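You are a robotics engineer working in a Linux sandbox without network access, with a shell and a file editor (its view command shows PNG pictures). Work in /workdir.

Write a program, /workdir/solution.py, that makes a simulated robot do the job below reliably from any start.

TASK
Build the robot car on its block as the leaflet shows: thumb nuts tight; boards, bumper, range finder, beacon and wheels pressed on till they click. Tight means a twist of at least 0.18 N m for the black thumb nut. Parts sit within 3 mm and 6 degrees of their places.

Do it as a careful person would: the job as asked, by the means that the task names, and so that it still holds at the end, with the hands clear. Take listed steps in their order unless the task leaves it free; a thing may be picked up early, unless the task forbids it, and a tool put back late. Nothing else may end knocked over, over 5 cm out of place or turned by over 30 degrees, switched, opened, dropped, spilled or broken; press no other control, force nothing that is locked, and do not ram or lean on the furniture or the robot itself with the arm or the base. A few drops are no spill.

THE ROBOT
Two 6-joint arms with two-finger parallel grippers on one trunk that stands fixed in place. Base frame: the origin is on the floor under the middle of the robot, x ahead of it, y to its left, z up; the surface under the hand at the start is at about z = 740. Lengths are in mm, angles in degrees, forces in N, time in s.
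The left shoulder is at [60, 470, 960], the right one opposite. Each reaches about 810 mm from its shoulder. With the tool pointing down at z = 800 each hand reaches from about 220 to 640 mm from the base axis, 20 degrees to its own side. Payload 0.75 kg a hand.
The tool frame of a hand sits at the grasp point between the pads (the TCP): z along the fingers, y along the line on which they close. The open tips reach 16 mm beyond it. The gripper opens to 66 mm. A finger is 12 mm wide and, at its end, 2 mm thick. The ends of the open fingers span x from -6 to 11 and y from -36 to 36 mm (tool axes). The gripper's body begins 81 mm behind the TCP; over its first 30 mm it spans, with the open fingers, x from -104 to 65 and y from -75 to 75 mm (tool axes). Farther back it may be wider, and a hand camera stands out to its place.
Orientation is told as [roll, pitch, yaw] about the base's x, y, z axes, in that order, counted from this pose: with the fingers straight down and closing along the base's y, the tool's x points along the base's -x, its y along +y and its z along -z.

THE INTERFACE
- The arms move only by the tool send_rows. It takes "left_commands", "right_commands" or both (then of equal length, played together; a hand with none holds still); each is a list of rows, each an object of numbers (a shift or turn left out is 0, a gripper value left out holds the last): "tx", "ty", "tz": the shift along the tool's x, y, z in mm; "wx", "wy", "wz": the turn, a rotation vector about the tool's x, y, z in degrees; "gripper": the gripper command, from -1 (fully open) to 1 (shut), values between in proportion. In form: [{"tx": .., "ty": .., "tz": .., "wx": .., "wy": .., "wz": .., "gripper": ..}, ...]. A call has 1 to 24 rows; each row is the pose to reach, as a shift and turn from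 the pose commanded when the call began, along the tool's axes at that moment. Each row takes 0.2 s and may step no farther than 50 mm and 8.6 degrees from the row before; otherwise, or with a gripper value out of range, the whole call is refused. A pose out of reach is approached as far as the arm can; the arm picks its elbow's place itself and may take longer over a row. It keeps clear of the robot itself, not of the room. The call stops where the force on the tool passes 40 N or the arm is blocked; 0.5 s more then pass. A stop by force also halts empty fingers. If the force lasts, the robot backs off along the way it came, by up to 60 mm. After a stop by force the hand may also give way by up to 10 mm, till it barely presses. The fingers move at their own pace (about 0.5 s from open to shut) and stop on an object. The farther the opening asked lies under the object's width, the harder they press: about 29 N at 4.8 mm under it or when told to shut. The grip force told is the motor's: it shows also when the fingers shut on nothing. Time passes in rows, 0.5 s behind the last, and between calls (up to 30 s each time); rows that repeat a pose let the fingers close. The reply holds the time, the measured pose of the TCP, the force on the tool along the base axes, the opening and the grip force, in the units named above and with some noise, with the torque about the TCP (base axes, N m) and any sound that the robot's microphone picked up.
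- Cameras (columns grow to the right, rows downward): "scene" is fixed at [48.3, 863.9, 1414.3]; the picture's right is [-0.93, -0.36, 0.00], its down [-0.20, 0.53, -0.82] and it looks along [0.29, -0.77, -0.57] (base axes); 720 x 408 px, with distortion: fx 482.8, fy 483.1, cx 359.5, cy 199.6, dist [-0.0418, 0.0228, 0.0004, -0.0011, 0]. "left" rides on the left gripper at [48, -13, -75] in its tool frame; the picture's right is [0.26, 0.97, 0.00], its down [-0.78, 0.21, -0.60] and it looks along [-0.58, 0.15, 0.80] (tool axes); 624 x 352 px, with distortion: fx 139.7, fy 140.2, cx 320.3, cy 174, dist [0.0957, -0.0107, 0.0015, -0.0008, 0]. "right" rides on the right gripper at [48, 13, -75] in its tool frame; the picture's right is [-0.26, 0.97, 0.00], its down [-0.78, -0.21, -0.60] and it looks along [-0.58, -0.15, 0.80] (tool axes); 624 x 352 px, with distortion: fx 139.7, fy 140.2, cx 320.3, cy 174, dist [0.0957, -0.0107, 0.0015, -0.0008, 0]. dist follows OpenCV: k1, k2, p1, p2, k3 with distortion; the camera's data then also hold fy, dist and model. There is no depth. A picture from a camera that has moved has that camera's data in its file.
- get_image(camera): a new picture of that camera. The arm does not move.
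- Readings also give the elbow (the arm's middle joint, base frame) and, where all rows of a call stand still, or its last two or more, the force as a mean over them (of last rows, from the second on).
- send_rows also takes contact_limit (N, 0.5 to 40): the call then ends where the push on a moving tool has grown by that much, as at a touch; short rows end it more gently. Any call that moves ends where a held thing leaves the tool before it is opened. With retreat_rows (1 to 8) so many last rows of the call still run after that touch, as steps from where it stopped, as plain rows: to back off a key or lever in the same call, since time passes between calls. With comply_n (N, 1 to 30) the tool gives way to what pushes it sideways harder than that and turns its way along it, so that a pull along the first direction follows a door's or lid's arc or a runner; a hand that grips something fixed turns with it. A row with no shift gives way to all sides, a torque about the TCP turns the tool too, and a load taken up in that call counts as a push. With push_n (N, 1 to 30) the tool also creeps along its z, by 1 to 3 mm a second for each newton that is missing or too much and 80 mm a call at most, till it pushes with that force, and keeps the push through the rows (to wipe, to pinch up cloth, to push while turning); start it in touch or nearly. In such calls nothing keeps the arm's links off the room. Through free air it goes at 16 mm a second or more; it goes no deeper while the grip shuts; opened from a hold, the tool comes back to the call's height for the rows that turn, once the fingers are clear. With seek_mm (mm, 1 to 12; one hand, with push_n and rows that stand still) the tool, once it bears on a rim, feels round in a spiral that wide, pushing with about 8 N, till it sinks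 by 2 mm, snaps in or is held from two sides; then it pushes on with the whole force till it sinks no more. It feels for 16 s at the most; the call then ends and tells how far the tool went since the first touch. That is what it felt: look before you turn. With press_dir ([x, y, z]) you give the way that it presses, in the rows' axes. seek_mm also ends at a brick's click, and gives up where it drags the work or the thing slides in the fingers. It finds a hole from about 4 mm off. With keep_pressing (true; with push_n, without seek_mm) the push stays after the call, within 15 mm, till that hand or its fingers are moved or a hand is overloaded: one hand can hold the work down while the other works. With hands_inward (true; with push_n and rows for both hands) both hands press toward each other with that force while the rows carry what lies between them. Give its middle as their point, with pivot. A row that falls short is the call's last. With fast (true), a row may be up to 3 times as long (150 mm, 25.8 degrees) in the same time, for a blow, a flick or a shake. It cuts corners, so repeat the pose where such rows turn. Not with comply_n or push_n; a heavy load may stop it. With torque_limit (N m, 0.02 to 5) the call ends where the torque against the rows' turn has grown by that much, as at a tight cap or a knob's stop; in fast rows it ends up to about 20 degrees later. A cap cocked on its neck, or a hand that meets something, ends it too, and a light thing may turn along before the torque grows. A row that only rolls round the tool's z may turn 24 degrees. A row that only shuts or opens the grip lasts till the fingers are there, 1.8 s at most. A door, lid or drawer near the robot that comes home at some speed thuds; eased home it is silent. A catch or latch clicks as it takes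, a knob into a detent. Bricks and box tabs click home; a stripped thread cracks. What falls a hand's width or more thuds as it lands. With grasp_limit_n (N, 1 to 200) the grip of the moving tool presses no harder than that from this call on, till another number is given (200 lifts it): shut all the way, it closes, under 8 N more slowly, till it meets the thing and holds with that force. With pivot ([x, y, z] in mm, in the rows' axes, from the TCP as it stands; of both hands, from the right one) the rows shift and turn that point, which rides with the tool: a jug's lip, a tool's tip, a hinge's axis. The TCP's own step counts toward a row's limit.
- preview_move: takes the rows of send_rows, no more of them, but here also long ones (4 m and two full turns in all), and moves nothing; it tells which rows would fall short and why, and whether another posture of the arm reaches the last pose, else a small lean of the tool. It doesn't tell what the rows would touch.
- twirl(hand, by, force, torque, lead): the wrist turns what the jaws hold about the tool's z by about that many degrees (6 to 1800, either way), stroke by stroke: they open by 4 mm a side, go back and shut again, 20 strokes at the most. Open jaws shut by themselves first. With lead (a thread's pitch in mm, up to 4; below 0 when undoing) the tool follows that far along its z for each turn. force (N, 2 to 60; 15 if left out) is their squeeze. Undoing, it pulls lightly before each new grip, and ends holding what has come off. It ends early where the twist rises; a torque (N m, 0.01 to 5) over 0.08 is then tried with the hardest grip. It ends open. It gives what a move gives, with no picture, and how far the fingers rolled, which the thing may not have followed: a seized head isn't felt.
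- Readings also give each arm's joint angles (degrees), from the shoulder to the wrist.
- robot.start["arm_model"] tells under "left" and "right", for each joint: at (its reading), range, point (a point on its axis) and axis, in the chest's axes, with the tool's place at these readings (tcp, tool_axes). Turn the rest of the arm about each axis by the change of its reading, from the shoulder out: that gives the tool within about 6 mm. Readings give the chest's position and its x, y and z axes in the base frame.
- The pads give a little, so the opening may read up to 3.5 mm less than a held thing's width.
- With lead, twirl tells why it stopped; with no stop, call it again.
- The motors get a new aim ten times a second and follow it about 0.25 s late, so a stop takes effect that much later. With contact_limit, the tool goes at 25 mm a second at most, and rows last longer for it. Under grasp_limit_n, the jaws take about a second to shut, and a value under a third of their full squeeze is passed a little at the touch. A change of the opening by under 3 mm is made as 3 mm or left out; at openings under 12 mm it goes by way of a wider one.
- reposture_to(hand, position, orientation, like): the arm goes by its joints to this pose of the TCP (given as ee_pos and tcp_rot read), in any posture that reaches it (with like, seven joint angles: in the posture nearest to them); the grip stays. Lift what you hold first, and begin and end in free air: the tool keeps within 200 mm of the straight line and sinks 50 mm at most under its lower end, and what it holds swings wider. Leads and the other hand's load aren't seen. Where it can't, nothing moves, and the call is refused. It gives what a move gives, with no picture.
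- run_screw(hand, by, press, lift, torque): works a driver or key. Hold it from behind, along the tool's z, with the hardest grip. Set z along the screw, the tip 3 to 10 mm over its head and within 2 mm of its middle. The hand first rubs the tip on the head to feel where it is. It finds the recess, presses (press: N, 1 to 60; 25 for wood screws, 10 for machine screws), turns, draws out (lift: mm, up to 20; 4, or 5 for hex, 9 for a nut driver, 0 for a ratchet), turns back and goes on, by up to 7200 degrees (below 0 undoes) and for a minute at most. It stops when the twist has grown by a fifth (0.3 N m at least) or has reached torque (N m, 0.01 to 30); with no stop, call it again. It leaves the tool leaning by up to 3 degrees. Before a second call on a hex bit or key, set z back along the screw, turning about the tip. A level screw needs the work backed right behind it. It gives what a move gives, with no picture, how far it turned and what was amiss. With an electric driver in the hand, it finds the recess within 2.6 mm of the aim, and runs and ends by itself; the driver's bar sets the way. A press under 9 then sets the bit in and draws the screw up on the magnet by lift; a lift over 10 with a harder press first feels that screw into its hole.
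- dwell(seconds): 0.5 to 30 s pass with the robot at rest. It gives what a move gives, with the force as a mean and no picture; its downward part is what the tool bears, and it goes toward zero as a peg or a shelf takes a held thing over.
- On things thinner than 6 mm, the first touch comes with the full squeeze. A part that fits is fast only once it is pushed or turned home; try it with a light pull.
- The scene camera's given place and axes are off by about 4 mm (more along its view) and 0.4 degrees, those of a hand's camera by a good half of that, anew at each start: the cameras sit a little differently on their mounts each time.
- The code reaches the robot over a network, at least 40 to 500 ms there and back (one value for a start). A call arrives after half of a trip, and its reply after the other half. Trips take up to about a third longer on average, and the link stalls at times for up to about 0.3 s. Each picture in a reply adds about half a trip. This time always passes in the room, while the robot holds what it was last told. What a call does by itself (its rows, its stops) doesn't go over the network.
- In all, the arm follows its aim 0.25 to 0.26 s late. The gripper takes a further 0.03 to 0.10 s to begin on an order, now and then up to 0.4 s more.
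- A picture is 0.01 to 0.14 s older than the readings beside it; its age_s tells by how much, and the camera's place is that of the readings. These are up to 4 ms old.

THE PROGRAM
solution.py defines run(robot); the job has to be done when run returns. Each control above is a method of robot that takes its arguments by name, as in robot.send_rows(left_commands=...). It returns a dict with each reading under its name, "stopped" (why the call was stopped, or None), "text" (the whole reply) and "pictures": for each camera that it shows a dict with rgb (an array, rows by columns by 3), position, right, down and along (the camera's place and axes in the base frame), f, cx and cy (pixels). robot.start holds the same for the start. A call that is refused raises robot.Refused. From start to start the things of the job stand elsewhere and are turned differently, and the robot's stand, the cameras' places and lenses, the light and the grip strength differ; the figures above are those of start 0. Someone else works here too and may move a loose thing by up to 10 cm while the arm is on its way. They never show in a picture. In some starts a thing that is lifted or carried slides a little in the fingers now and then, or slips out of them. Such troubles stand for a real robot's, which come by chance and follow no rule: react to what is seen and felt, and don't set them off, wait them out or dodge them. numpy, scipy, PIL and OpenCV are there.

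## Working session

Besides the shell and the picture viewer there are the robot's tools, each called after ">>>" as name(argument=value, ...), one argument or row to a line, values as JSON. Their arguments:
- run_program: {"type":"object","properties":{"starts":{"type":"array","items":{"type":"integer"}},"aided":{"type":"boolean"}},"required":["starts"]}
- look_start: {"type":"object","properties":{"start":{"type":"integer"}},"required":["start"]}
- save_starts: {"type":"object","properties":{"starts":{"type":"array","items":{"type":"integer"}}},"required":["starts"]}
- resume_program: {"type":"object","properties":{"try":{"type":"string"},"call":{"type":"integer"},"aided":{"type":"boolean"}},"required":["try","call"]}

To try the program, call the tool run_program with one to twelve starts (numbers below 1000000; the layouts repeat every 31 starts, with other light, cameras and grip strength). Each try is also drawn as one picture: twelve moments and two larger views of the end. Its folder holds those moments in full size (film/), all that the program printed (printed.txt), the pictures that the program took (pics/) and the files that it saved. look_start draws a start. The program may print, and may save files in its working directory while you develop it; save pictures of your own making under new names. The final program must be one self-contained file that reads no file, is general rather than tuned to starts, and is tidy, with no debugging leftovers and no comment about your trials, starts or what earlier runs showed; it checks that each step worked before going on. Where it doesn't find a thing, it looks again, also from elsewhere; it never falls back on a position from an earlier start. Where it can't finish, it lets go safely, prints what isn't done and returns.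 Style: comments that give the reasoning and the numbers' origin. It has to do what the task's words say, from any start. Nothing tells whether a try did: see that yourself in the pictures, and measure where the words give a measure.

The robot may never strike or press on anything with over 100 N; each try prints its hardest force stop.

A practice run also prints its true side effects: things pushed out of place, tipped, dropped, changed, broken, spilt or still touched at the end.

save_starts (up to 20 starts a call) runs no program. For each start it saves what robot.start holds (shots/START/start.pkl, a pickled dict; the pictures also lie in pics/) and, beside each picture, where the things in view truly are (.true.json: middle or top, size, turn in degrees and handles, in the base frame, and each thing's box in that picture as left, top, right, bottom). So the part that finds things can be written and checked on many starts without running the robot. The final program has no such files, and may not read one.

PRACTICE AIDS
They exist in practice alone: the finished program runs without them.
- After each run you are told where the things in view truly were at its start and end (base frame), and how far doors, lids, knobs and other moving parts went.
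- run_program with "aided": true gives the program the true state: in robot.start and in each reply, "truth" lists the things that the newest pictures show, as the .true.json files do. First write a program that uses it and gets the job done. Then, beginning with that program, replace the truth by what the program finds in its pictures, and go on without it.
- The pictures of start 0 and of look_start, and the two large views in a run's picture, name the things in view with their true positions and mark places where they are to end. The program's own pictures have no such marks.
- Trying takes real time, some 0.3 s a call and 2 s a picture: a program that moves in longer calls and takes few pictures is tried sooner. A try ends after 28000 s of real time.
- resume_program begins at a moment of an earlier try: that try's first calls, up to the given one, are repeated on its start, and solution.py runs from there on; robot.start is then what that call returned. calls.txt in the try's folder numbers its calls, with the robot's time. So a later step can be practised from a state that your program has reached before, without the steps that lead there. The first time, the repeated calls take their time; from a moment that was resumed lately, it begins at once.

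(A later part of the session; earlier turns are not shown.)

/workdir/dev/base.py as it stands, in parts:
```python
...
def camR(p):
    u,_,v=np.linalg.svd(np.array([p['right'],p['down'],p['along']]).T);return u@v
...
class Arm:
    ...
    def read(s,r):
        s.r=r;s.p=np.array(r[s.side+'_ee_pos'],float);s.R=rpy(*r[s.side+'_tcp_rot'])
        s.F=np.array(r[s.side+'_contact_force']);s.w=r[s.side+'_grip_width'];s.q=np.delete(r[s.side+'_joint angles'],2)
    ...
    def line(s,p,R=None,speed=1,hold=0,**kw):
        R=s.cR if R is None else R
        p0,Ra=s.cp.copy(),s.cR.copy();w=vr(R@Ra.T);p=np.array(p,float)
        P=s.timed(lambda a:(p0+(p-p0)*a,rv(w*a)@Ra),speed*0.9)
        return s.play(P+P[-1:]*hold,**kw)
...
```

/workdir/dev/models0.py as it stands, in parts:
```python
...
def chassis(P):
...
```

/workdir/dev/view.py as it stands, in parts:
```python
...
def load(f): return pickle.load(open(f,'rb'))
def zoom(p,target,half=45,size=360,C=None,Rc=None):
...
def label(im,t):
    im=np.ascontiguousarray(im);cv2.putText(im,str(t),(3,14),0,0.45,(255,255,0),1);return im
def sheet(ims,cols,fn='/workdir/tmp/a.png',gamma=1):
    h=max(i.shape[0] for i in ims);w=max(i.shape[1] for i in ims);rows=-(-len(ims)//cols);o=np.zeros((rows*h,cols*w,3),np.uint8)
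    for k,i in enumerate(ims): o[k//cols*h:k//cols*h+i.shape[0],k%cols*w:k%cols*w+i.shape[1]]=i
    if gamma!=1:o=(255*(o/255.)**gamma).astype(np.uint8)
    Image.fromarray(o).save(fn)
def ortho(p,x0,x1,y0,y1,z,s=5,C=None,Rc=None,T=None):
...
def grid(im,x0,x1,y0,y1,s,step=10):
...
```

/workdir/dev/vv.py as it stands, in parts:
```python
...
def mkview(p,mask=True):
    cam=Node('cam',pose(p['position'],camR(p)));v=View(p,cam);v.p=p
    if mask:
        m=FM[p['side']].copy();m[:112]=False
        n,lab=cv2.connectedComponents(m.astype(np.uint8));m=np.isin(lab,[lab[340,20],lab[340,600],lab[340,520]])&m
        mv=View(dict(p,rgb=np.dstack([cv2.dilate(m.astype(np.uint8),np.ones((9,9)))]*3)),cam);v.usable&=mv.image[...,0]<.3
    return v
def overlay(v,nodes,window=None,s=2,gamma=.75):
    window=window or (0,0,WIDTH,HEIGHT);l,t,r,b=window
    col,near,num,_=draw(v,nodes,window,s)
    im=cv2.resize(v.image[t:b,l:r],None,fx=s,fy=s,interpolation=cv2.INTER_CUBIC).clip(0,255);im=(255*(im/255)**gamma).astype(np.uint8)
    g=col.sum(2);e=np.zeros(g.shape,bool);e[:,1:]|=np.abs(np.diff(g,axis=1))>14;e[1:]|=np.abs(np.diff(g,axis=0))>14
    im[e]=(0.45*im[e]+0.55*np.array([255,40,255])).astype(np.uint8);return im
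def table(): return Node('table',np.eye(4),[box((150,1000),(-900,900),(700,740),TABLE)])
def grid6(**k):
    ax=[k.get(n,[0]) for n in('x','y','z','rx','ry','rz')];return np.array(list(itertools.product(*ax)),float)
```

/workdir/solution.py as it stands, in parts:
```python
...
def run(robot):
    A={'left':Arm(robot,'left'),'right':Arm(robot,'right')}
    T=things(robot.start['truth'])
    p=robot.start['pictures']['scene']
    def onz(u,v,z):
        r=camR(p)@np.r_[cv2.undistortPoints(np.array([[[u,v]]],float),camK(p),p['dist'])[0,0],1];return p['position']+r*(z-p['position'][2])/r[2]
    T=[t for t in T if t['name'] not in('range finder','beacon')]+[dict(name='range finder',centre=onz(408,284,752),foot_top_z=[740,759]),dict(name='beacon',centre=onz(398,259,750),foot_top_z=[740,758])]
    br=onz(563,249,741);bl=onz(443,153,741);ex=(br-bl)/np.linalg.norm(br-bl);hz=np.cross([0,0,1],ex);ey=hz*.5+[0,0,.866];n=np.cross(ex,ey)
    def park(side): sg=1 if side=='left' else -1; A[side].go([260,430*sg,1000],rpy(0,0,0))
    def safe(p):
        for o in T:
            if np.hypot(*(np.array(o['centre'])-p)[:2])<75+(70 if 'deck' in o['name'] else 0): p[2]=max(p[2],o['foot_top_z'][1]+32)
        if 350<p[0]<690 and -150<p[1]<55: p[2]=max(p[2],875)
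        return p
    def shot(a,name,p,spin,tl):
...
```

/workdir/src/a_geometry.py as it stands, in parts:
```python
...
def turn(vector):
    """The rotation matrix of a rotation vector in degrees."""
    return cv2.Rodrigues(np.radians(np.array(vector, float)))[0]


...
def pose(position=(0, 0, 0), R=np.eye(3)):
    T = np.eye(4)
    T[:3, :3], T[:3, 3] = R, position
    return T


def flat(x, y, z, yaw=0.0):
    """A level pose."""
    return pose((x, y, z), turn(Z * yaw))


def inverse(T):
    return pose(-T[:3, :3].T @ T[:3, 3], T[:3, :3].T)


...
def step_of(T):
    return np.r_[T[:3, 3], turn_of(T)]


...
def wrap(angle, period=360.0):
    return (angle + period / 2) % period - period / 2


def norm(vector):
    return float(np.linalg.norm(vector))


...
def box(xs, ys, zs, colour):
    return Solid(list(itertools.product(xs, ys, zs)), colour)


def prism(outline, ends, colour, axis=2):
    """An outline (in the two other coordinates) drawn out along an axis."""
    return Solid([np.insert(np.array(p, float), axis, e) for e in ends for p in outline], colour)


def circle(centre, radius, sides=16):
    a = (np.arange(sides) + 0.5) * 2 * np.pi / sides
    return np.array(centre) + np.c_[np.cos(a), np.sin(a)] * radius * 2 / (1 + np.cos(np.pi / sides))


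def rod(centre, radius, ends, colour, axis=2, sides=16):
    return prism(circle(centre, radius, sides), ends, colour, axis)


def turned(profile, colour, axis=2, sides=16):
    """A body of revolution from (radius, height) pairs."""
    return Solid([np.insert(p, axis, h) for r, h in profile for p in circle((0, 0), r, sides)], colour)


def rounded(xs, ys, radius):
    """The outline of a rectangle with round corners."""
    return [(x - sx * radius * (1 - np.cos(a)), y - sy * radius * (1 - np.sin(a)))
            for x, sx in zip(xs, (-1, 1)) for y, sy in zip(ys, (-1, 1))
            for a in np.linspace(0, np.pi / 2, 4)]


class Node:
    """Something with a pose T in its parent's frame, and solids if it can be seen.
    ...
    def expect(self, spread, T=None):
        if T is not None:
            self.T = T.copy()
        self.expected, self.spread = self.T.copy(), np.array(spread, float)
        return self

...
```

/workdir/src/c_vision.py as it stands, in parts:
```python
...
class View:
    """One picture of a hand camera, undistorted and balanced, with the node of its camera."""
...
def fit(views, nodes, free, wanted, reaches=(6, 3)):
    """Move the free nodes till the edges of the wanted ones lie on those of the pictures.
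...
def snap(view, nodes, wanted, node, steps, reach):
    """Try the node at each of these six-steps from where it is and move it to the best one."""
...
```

View /workdir/tmp/a.png

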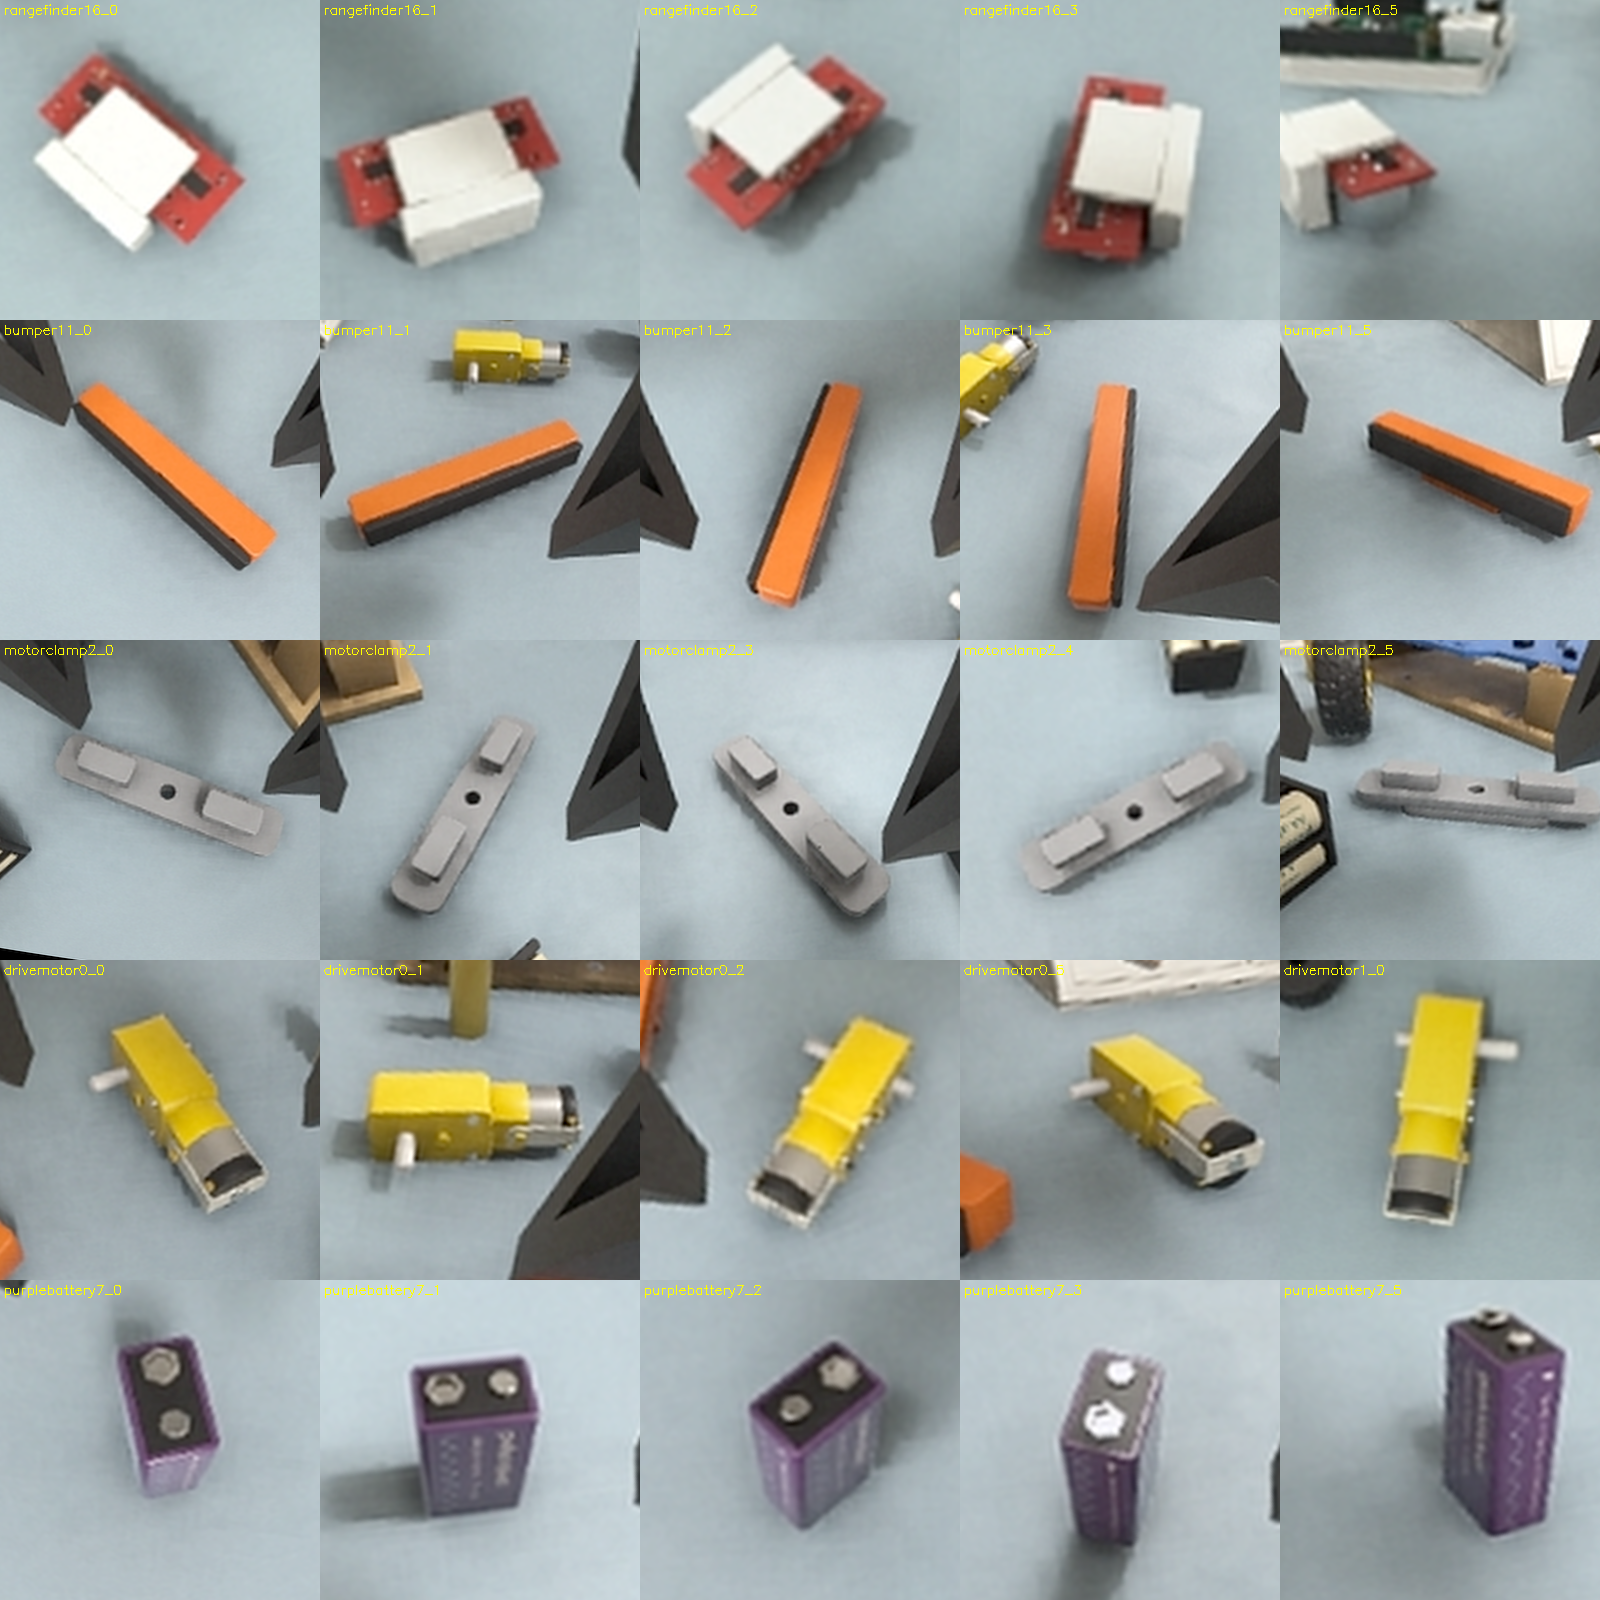

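```bash
cd /workdir; cat > tmp/t.py <<'E'
exec(open('dev/vv.py').read())
T=json.load(open('shots/10/pics/000_scene.true.json'))['things']+[dict(name='range finder',centre=[405,-317,749],size=[45]),dict(name='beacon',centre=[419,-248,749],size=[30])]
L=lambda n:load(f'runs/006_start10/{n}.pkl')
B=(-130,130,-55,55);top=[grid(ortho(L(f'cardeck6_{k}'),*B,764,3,T=flat(471,-443,0,21)),*B,3,20) for k in (1,2)]
B=(-45,45,-50,50);mid=[grid(ortho(L(n),*B,z,4,T=flat(x,y,0,a)),*B,4,10) for n,x,y,z,a in(('controllerboard15_0',501,-295,750,-2),('kitbreadboard14_0',660,-367,749,189),('driverboard10_0',276,200,744,202))]
ims=[]
for n in ('kitwheel8_1','kitwheel8_2','kitwheel8_5','blackthumbnut13_1','blackthumbnut13_5','beacon17_1','beacon17_2','shortspacer4_5','cardeck6_15','cardeck6_16'):
    if not os.path.exists(f'runs/006_start10/{n}.pkl'): continue
    p=L(n);c=min([t for t in T if t['name'].replace(' ','') in n],key=lambda t:np.linalg.norm(p['position']-t['centre']))
    ims.append(label(zoom(p,c['centre'],max(c['size'])*0.5+14,312),n))
o=np.zeros((330+400+624,1560,3),np.uint8);o[:330]=np.hstack(top);o[330:730,:1080]=np.hstack(mid)
for k,i in enumerate(ims): o[730+k//5*312:730+k//5*312+312,k%5*312:k%5*312+312]=i
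sheet([o],1,gamma=.8)
E
python3 tmp/t.py
```

```text
(no output)
```

View /workdir/tmp/a.png

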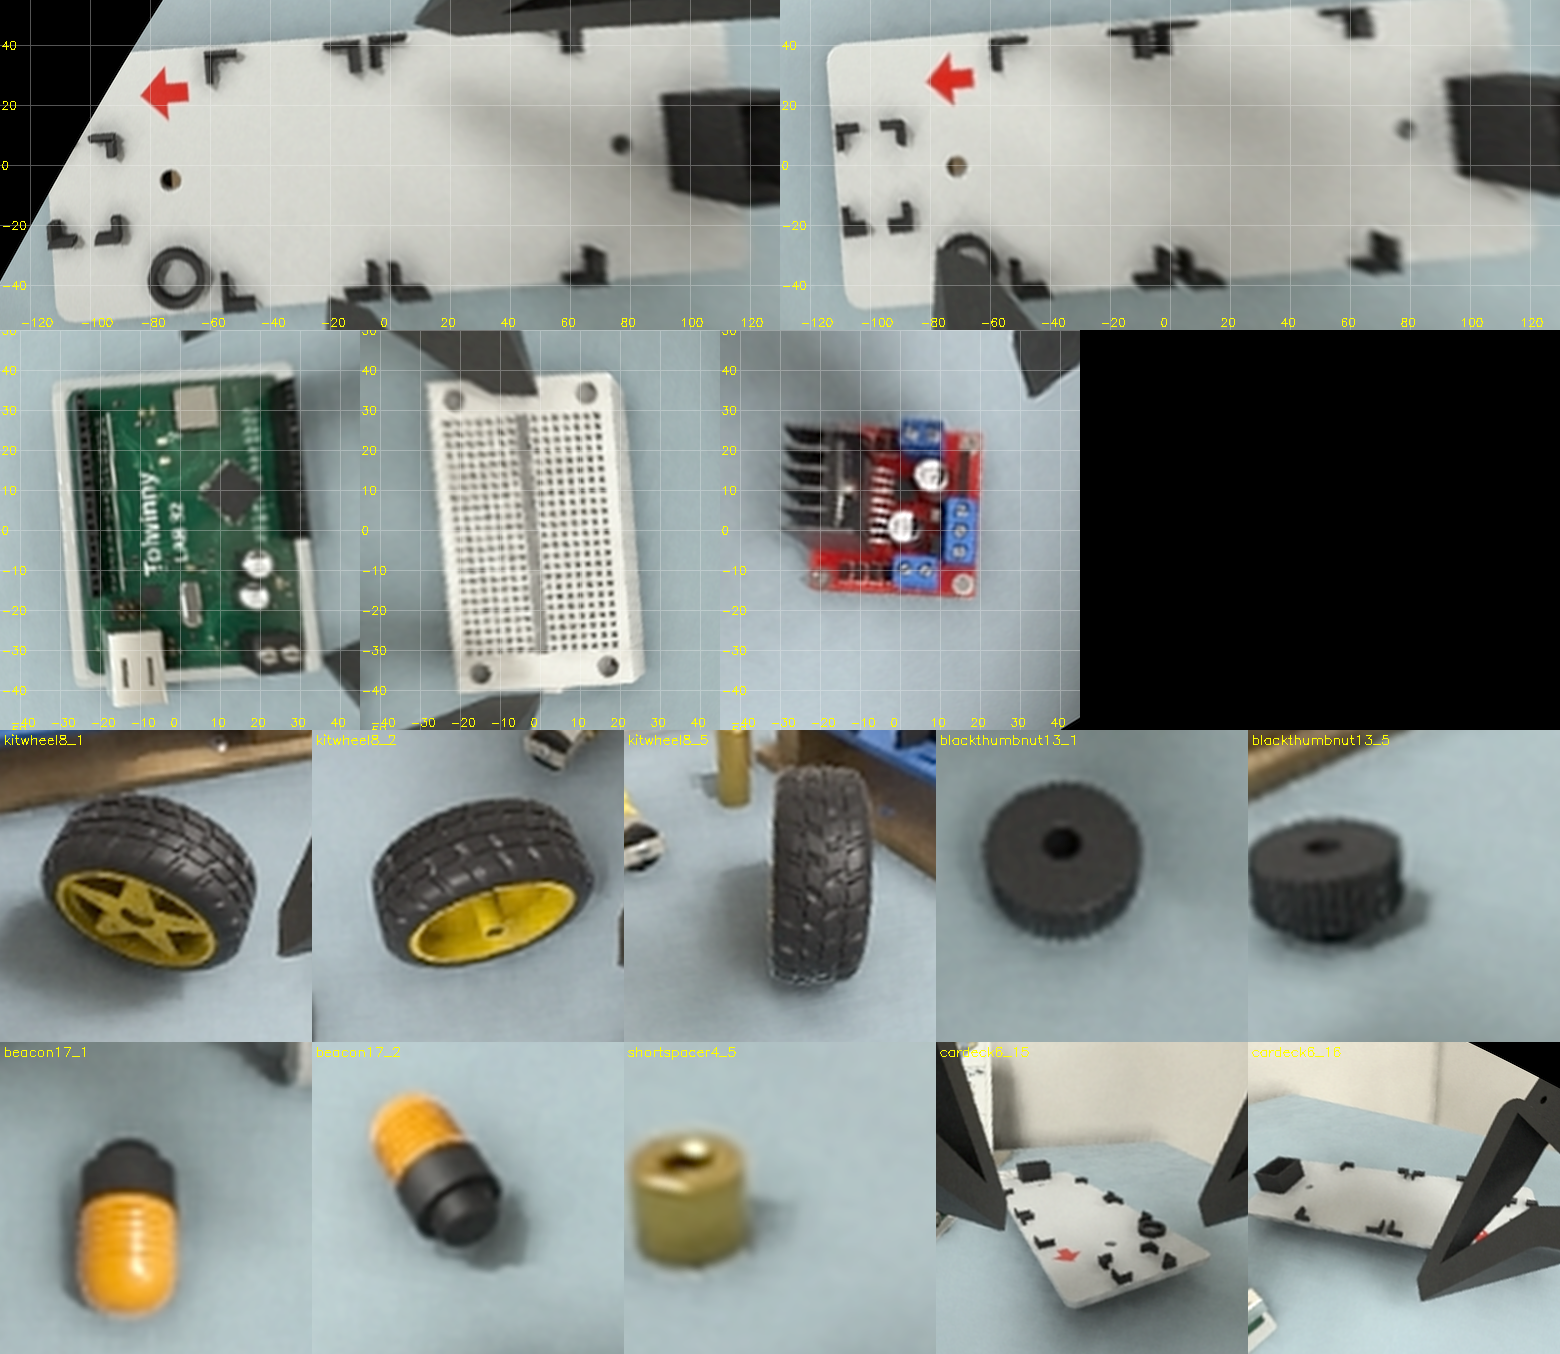

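```bash
cd /workdir
cat > src/b_models.py <<'E'


# ----------------------------------------------------------------------------------------------
# The kit. Sizes are measured from close pictures of the parts; colours are as they appear beside
# the table's top when that is balanced to TABLE. Each part is drawn as it sits in the car, whose
# frame has x toward the rear, y across and z up from the chassis; the origin is under its middle.
# ----------------------------------------------------------------------------------------------

TABLE, WALL, PAPER, WOOD = (146, 168, 174), (185, 183, 175), (215, 212, 200), (195, 160, 110)
BLUE, BLACK, DARK, HOLE = (62, 118, 195), (56, 55, 56), (38, 38, 40), (25, 25, 25)
YELLOW, RIM, BRASS, ORANGE, AMBER = (222, 195, 30), (170, 145, 25), (160, 135, 60), (238, 122, 48), (235, 145, 35)
WHITE, LIGHT, GREY, STEEL = (225, 225, 220), (200, 200, 198), (152, 152, 156), (165, 163, 162)
RED, GREEN, PURPLE, CREAM = (175, 48, 48), (32, 80, 55), (105, 62, 112), (205, 192, 160)
SIDES = (-1, 1)


def mirrored(half):
    return half + [(x, -y) for x, y in half]


def bay(front, rear, side, leg, heights):
    """Four corner guides, 2 mm thick, round the space front..rear by -side..side."""
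    return [wall for x, out in ((front, -1), (rear, 1)) for s in SIDES for wall in (
        box((x, x + 2 * out), (s * (side + 2), s * (side - leg)), heights, BLACK),
        box((x + 2 * out, x - leg * out), (s * side, s * (side + 2)), heights, BLACK))]


def chassis_model():
    front, rear, narrow, wide, tail, under = P(-115), P(115), P(42), P(56), P(42), (P(-3), 0)
    neck, hip, rump, corner = P(-47), P(96), P(100), P(8)
    solids = [prism(mirrored([(front, narrow - corner), (front + corner, narrow), (neck, narrow)]), under, BLUE),
              prism(mirrored([(P(-57), narrow), (neck, wide), (hip, wide), (rump, tail)]), under, BLUE),
              prism(mirrored([(hip, tail), (rear - corner, tail), (rear, tail - corner)]), under, BLUE)]
    solids += bay(P(-111), P(-94), P(21), P(5), (0, P(6)))       # bumper
    solids += bay(P(-63), P(-19), P(22.5), P(7), (0, P(6)))      # driver board
    solids += bay(P(-12), P(20), P(30), P(7), (0, P(6)))         # cell pack
    nose, end, inner, outer, high = P(26), P(92), P(35), P(55), (0, P(9))
    rails, slot, pitch, lane = ((P(46), P(54)), (P(78), P(90))), P(-32), P(21), P(48)
    for s in SIDES:                                              # motor bays and slots
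        solids += [box(xs, (s * inner, s * outer), high, BLACK) for xs in ((nose - 2, nose), (end, end + 2))]
        solids += [box(xs, (s * a, s * b), high, BLACK) for xs in rails
                   for a, b in ((inner - 2, inner), (outer, outer + 2))]
        solids += [box((slot + k * pitch - 5.5, slot + k * pitch + 5.5), (s * (lane - 1.5), s * (lane + 1.5)),
                       (0, 0.05), (120, 135, 145)) for k in range(3)]
    return solids


def stud_model():
    """Only the threaded ends can be seen well: the polished shanks mirror the chassis."""
    front, rear, radius = P(-72), P(78), P(3)
    return [rod((front, 0), radius, (P(46), P(62)), LIGHT), rod((rear, 0), radius, (P(46), P(62)), LIGHT)]


def block_model():
    floor, top, half, side = P(-38), P(-30), P(62), P(46)
    return [box((P(-130), P(130)), (-half, half), (floor, top), WOOD),
            box((P(-119), P(-90)), (-side, side), (top, -3), WOOD),
            box((P(90), P(119)), (-side, side), (top, -3), WOOD)]


def deck_model():
    top = P(4)
    solids = [prism(rounded((-114.5, 114.5), (-43, 43), P(6)), (0, top), LIGHT)]
    solids += bay(P(-110), P(-91), P(15), P(4), (top, P(9)))     # range finder
    solids += bay(P(-55), P(-10), P(38.5), P(8), (top, P(9)))    # breadboard
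    solids += bay(P(0), P(62), P(40), P(8), (top, P(9)))         # controller board
    front, rear, side, high = P(95), P(113), P(14), (top, P(22))  # battery pocket
    solids += [box(xs, (-side - 2, side + 2), high, BLACK) for xs in ((front - 2, front), (rear, rear + 2))]
    solids += [box((front, rear), (s * side, s * (side + 2)), high, BLACK) for s in SIDES]
    centre, high = (P(-72), P(-31)), (top, P(9))                 # beacon ring
    inner, outer = circle(centre, P(6.5), 10), circle(centre, P(9.5), 10)
    solids += [prism([inner[k - 1], inner[k], outer[k - 1], outer[k]], high, BLACK) for k in range(10)]
    paint, y, barb, head, shaft = (top, top + 0.05), P(28), P(-73), P(7.5), P(3)
    solids += [prism([(P(-82), y), (barb, y - head), (barb, y + head)], paint, (215, 45, 40)),
               box((barb, P(-66)), (y - shaft, y + shaft), paint, (215, 45, 40))]
    radius = P(3.5)
    return solids + [rod((x, 0), radius, paint, (95, 90, 85)) for x in (P(-72), P(78))]


def motor_model(s):
    """s is the side of the car that it goes on; the long end of its shaft points there."""
    half, neck, can, cap, flats, strap = P(9.4), P(-4), P(-15), P(-25), P(8), P(9.3)

    def barrel(xs, radius, colour):
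        return prism(np.clip(circle((0, 11.2), radius), (-flats, 0), (flats, 23)), xs, colour, 0)

    low, high, r = P(8), P(14), P(10)
    return [prism(rounded((neck, P(32.5)), (0, P(22.4)), 2.5), (-half, half), YELLOW, 1),
            barrel((can, neck), P(11), YELLOW), barrel((cap, can), r, STEEL), barrel((P(-30), cap), r, DARK),
            box((P(-32.5), can), (-strap, strap), (low, high), LIGHT),
            rod((P(21.5), P(11.2)), P(2.7), (s * P(-12.5), s * P(23)), WHITE, 1, 10)]


def clamp_model():
    half, under, top, block, block_end = P(11), P(6), P(10), P(10), P(33)
    tab, inner, outer = P(5.5), P(17), P(41)
    return [prism(rounded((-half, half), (-51, 51), P(8)), (under, top), GREY),
            box((-block, block), (-block_end, block_end), (0, under), GREY),
            rod((0, 0), P(3.5), (top, top + 0.05), DARK)] + [
        box((-tab, tab), (s * inner, s * outer), (top, 18), GREY) for s in SIDES]


def cells_model():
    half, end, inside, apart, radius, top = P(15.5), P(29), P(25.5), P(7.7), P(7), P(30)
    return ([box((-half, half), (s * inside, s * end), (0, top), DARK) for s in SIDES]
            + [rod((s * apart, z), radius, (-inside, inside), CREAM, 1, 12) for z in (P(7.5), P(22.5)) for s in SIDES]
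            + [box((-1, 1), (-inside, inside), (0, P(27)), DARK),
               box((-half, half), (-inside, inside), (P(12), P(18)), DARK)])


def driver_model():
    top, high, blue, sink, caps = P(4), P(14), (60, 105, 170), P(11.5), P(13)
    sides, inner, outer = (P(3), P(13)), P(13.5), P(20.5)
    return [box((-21.5, 21.5), (-21.5, 21.5), (P(2), top), (150, 35, 35)),
            box((P(-21.5), P(-6)), (-sink, sink), (top, P(29)), DARK),
            box((P(13.5), P(20.5)), (P(-14), P(1)), (top, high), blue),
            rod((P(3), P(-7)), 3.3, (caps - 1, caps), WHITE, sides=10),
            rod((P(10), P(7)), 3.3, (caps - 1, caps), WHITE, sides=10)] + [
        box(sides, (s * inner, s * outer), (top, high), blue) for s in SIDES]


def bumper_model():
    front, under, end, strip, foot = P(-6), P(6), P(50), P(49), P(20)
    return [prism(rounded((front, P(7)), (-end, end), 2), (under, P(20)), ORANGE),
            box((P(-9), front), (-strip, strip), (P(8), P(18)), BLACK),
            box((P(-7), P(8)), (-foot, foot), (0, under), ORANGE)]


def spacer_model(length):
    return [rod((0, 0), P(7.5), (0, length), BRASS), rod((0, 0), P(3.5), (length, length + 0.05), (70, 55, 25))]


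def nut_model():
    under, top = P(4), P(15)
    return [rod((0, 0), P(12.3), (under, top), BLACK, sides=20), rod((0, 0), P(7), (0, under), BLACK),
            rod((0, 0), P(3), (top, top + 0.05), (15, 15, 15))]


def controller_model():
    half, end, tray, top, header = P(30), P(39), P(8), P(9.5), P(18)
    x, y, r = P(14), P(7), P(7)
    return [box((-half, half), (-end, end), (0, tray), WHITE),
            box((P(-26.5), P(26.5)), (P(-35), P(35)), (tray, top), GREEN),
            box((P(-25.5), P(-23)), (P(-14), P(33)), (top, header), DARK),
            box((P(23), P(25.5)), (P(-5), P(33)), (top, header), DARK),
            box((P(-17.5), P(-5.5)), (P(-39), P(-23)), (top, P(20)), LIGHT),
            box((P(14), P(26)), (P(-35), P(-27)), (top, P(18)), DARK),
            box((P(2), P(13)), (P(22), P(33)), (top, P(12)), STEEL),
            rod((P(17), P(-10)), 3.2, (top, 15), WHITE, sides=10), rod((P(17), P(-17)), 3.2, (top, 15), WHITE, sides=10),
            box((P(0), P(4)), (P(-22), P(-12)), (top, 13), STEEL),
            prism([(x - r, y), (x + r, y), (x, y - r), (x, y + r)], (top, top + 1.5), (70, 70, 72))]


def breadboard_model():
    half, end, top, field, inner, outer, hole_x, hole_y = P(21.5), P(37.5), P(9.5), P(29), P(2), P(18), P(16), P(33)
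    paint, nub, nubs = (top, top + 0.05), P(21), (0, P(6))
    return ([box((-half, half), (-end, end), (0, top), WHITE),
             box((-2, 2), (-end - 1.5, -end), nubs, WHITE)]
            + [box((-half - 1.5, -half), (s * nub - 2, s * nub + 2), nubs, WHITE) for s in SIDES]
            + [box((-outer, outer), (-field, field), paint, (182, 182, 178))]
            + [rod((a * hole_x, b * hole_y), 2.3, paint, (110, 108, 102), sides=8) for a in SIDES for b in SIDES])


def battery_model():
    half, end, top = P(8.5), P(13), P(43.5)
    return [prism(rounded((-half, half), (-end, end), 2), (0, top), PURPLE),
            box((1.5 - half, half - 1.5), (1.5 - end, end - 1.5), (top, top + 0.05), BLACK)] + [
        rod((0, s * 6.4), 3.5, (top, 46), STEEL, sides=8) for s in SIDES]


def finder_model():
    foot, sole, back, board, half, plate, face = P(14), P(6), P(9.3), P(3), P(22.5), P(12), P(-9.5)
    eye, eye_height = P(13), P(18)
    return [box((P(-8), P(9.3)), (-foot, foot), (0, sole), WHITE),
            box((P(6), back), (-plate, plate), (sole, P(25)), WHITE),
            box((board, board + 1.6), (-half, half), (P(8), P(28)), RED)] + [
        rod((s * eye, eye_height), 8, (face, board), STEEL, 0, 12) for s in SIDES]


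def beacon_model():
    plug, base, radius, top = P(5), P(14), P(8.8), P(32)
    return [rod((0, 0), P(6), (0, plug), BLACK), rod((0, 0), P(9), (plug, base), BLACK),
            turned([(radius, base), (radius, P(25)), (0.85 * radius, top - 3.3), (0.5 * radius, top - 0.8),
                    (0.1, top)], AMBER)]


def wheel_model(s):
    """About its axle; the spokes face side s of the car."""
    half, shoulder, tread, wall, rim = P(13), P(8), P(32.5), P(29.5), P(24.5)
    return [turned([(wall, -half), (tread, -shoulder), (tread, shoulder), (wall, half)], (66, 64, 66), 1, 24),
            rod((0, 0), rim, (-half - 0.05, half + 0.05), RIM, 1, 24)]


def leaflet_model():
    """An A3 card, from the middle of its lower edge; it leans back by 30 degrees."""
    return [prism([(0, 0), (2, 0), (150.5, 257), (148.5, 257)], (-210, 210), PAPER, 1)]
E
cat > dev/params.py <<'E'
import re
class Models:
    "b_models.py with its P() numbers as parameters"
    def __init__(s,g,path='/workdir/src/b_models.py'):
        s.path=path;s.src=open(path).read();s.val=[];s.fn=[];s.line=[];s.g=g
        def sub(m):
            s.val.append(float(m.group(1)));s.fn.append(re.findall(r'^def (\w+)',s.src[:m.start()],re.M)[-1]);s.line.append(s.src.count('\n',0,m.start())+1);return f'PV[{len(s.val)-1}]'
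        code=re.sub(r'\bP\((-?[\d.]+)\)',sub,s.src);s.val=np.array(s.val);s.val0=s.val.copy();g['PV']=s.val;exec(code,g)
    def save(s):
        it=iter(s.val);open(s.path,'w').write(re.sub(r'\bP\((-?[\d.]+)\)',lambda m:'P(%g)'%round(next(it),1),s.src))
E
sed -i "s#^for f in ('src/a_geometry.py'.*#for f in ('src/a_geometry.py','dev/params.py'): exec(open('/workdir/'+f).read())\nM=Models(globals());exec(open('/workdir/src/c_vision.py').read())#" dev/vv.py
cat >> dev/vv.py <<'E'
MAKE={'motorL':('motor_model',1),'motorR':('motor_model',-1),'clamp':('clamp_model',),'cells':('cells_model',),'driver':('driver_model',),'bumper':('bumper_model',),'long':('spacer_model',40),'short':('spacer_model',13),
'nut0':('nut_model',),'nut1':('nut_model',),'controller':('controller_model',),'breadboard':('breadboard_model',),'battery':('battery_model',),'finder':('finder_model',),'beacon':('beacon_model',),'wheelL':('wheel_model',1),'wheelR':('wheel_model',-1),
'deck':('deck_model',),'chassis':('chassis_model',),'block':('block_model',),'studs':('stud_model',),'leaflet':('leaflet_model',)}
def make(n): return globals()[MAKE[n][0]](*MAKE[n][1:])
TN={'motor clamp':'clamp','cell pack':'cells','short spacer':'short','long spacer':'long','car deck':'deck','purple battery':'battery','driver board':'driver','bumper':'bumper','kit breadboard':'breadboard','controller board':'controller'}
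def truth_poses(T):
    o={};nn=0
    for t in T:
        c=np.array(t['centre'],float);n=t['name'];a=t['yaw']
        if n in TN: o[TN[n]]=flat(c[0],c[1],t['foot_top_z'][0],a+90)
        elif n=='black thumb nut': o[f'nut{nn}']=flat(c[0],c[1],t['foot_top_z'][0],a);nn+=1
        elif n=='drive motor':
            s=1 if abs(wrap(a))>90 else -1;o['motorL' if s>0 else 'motorR']=flat(c[0],c[1],t['foot_top_z'][0],a-180*(s>0))@flat(0,-s*5.3,0)
        elif n=='kit wheel': o['wheelR' if 'wheelL' in o else 'wheelL']=flat(*c,wrap(a-90,180))
    return o
def lying(x,y,z,yaw,h): return flat(x,y,z,yaw)@pose((0,0,0),turn([0,-90,0]))@flat(0,0,-h)
def balance_of(p):
    v=View(p,Node('c',pose(p['position'],camR(p))));px=v.image[10:110,150:490].reshape(-1,3);return np.array(TABLE)/np.median(px,0)
E
cat > tmp/t.py <<'E'
exec(open('dev/vv.py').read())
T=truth_poses(json.load(open('shots/10/pics/000_scene.true.json'))['things'])
T['chassis']=flat(518,-48,778);T['finder']=lying(405,-317,749.5,128,14);T['beacon']=lying(419,-248,749,15,16);T['leaflet']=flat(706,-130,740,5)
N={n:Node(n,t,make(n)) for n,t in T.items()}
for n in('block','studs'): N[n]=Node(n,np.eye(4),make(n),N['chassis'])
nodes=[table(),N['block']]+[n for n in N.values() if n.name!='block'];ims=[]
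for k in ('survey_right_0','survey_right_1','survey_left_0','survey_left_1'):
    p=load(f'runs/006_start10/{k}.pkl');v=mkview(p);v.image*=np.float32(balance_of(p));t=time.time()
    W=[n for n in nodes if n.name not in('table','leaflet','finder','beacon','block','studs','chassis')]
    v.camera.expect([6,6,6,3,3,3]);a=np.arange(-6,6.1,.5)
    s=snap(v,nodes,W,v.camera,grid6(rx=a,ry=a,rz=np.arange(-6,6.1,1.5)),20);t1=time.time()
    sp,ag=fit([v],nodes,[v.camera],W,(8,5,3));print(k,s,sp[v.camera],step_of(inverse(v.camera.expected)@v.camera.T),t1-t,time.time()-t1)
    ims.append(overlay(v,nodes,(100,0,540,260),2))
sheet(ims,2)
E
python3 tmp/t.py
```

```text
survey_right_0 0.2762003540992737 [0.98 0.78 0.44 0.14 0.13 0.06] [-0.48  0.16  0.72  0.6  -0.46  4.58] 0.11071372032165527 0.11594820022583008
survey_right_1 0.27900972962379456 [0.5  0.75 0.4  0.12 0.07 0.05] [-1.42 -0.43 -1.32  0.56 -0.1   4.45] 0.11435389518737793 0.14345979690551758
survey_left_0 0.2866077423095703 [0.93 1.57 0.89 0.2  0.18 0.13] [ 2.94  1.68 -7.55  1.24 -0.61 -3.09] 0.05507707595825195 0.08745622634887695
survey_left_1 0.2227931022644043 [0.66 1.05 0.36 0.15 0.12 0.1 ] [ 6.01  1.96 -8.62  1.34 -0.82 -2.61] 0.08795404434204102 0.10950207710266113
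```

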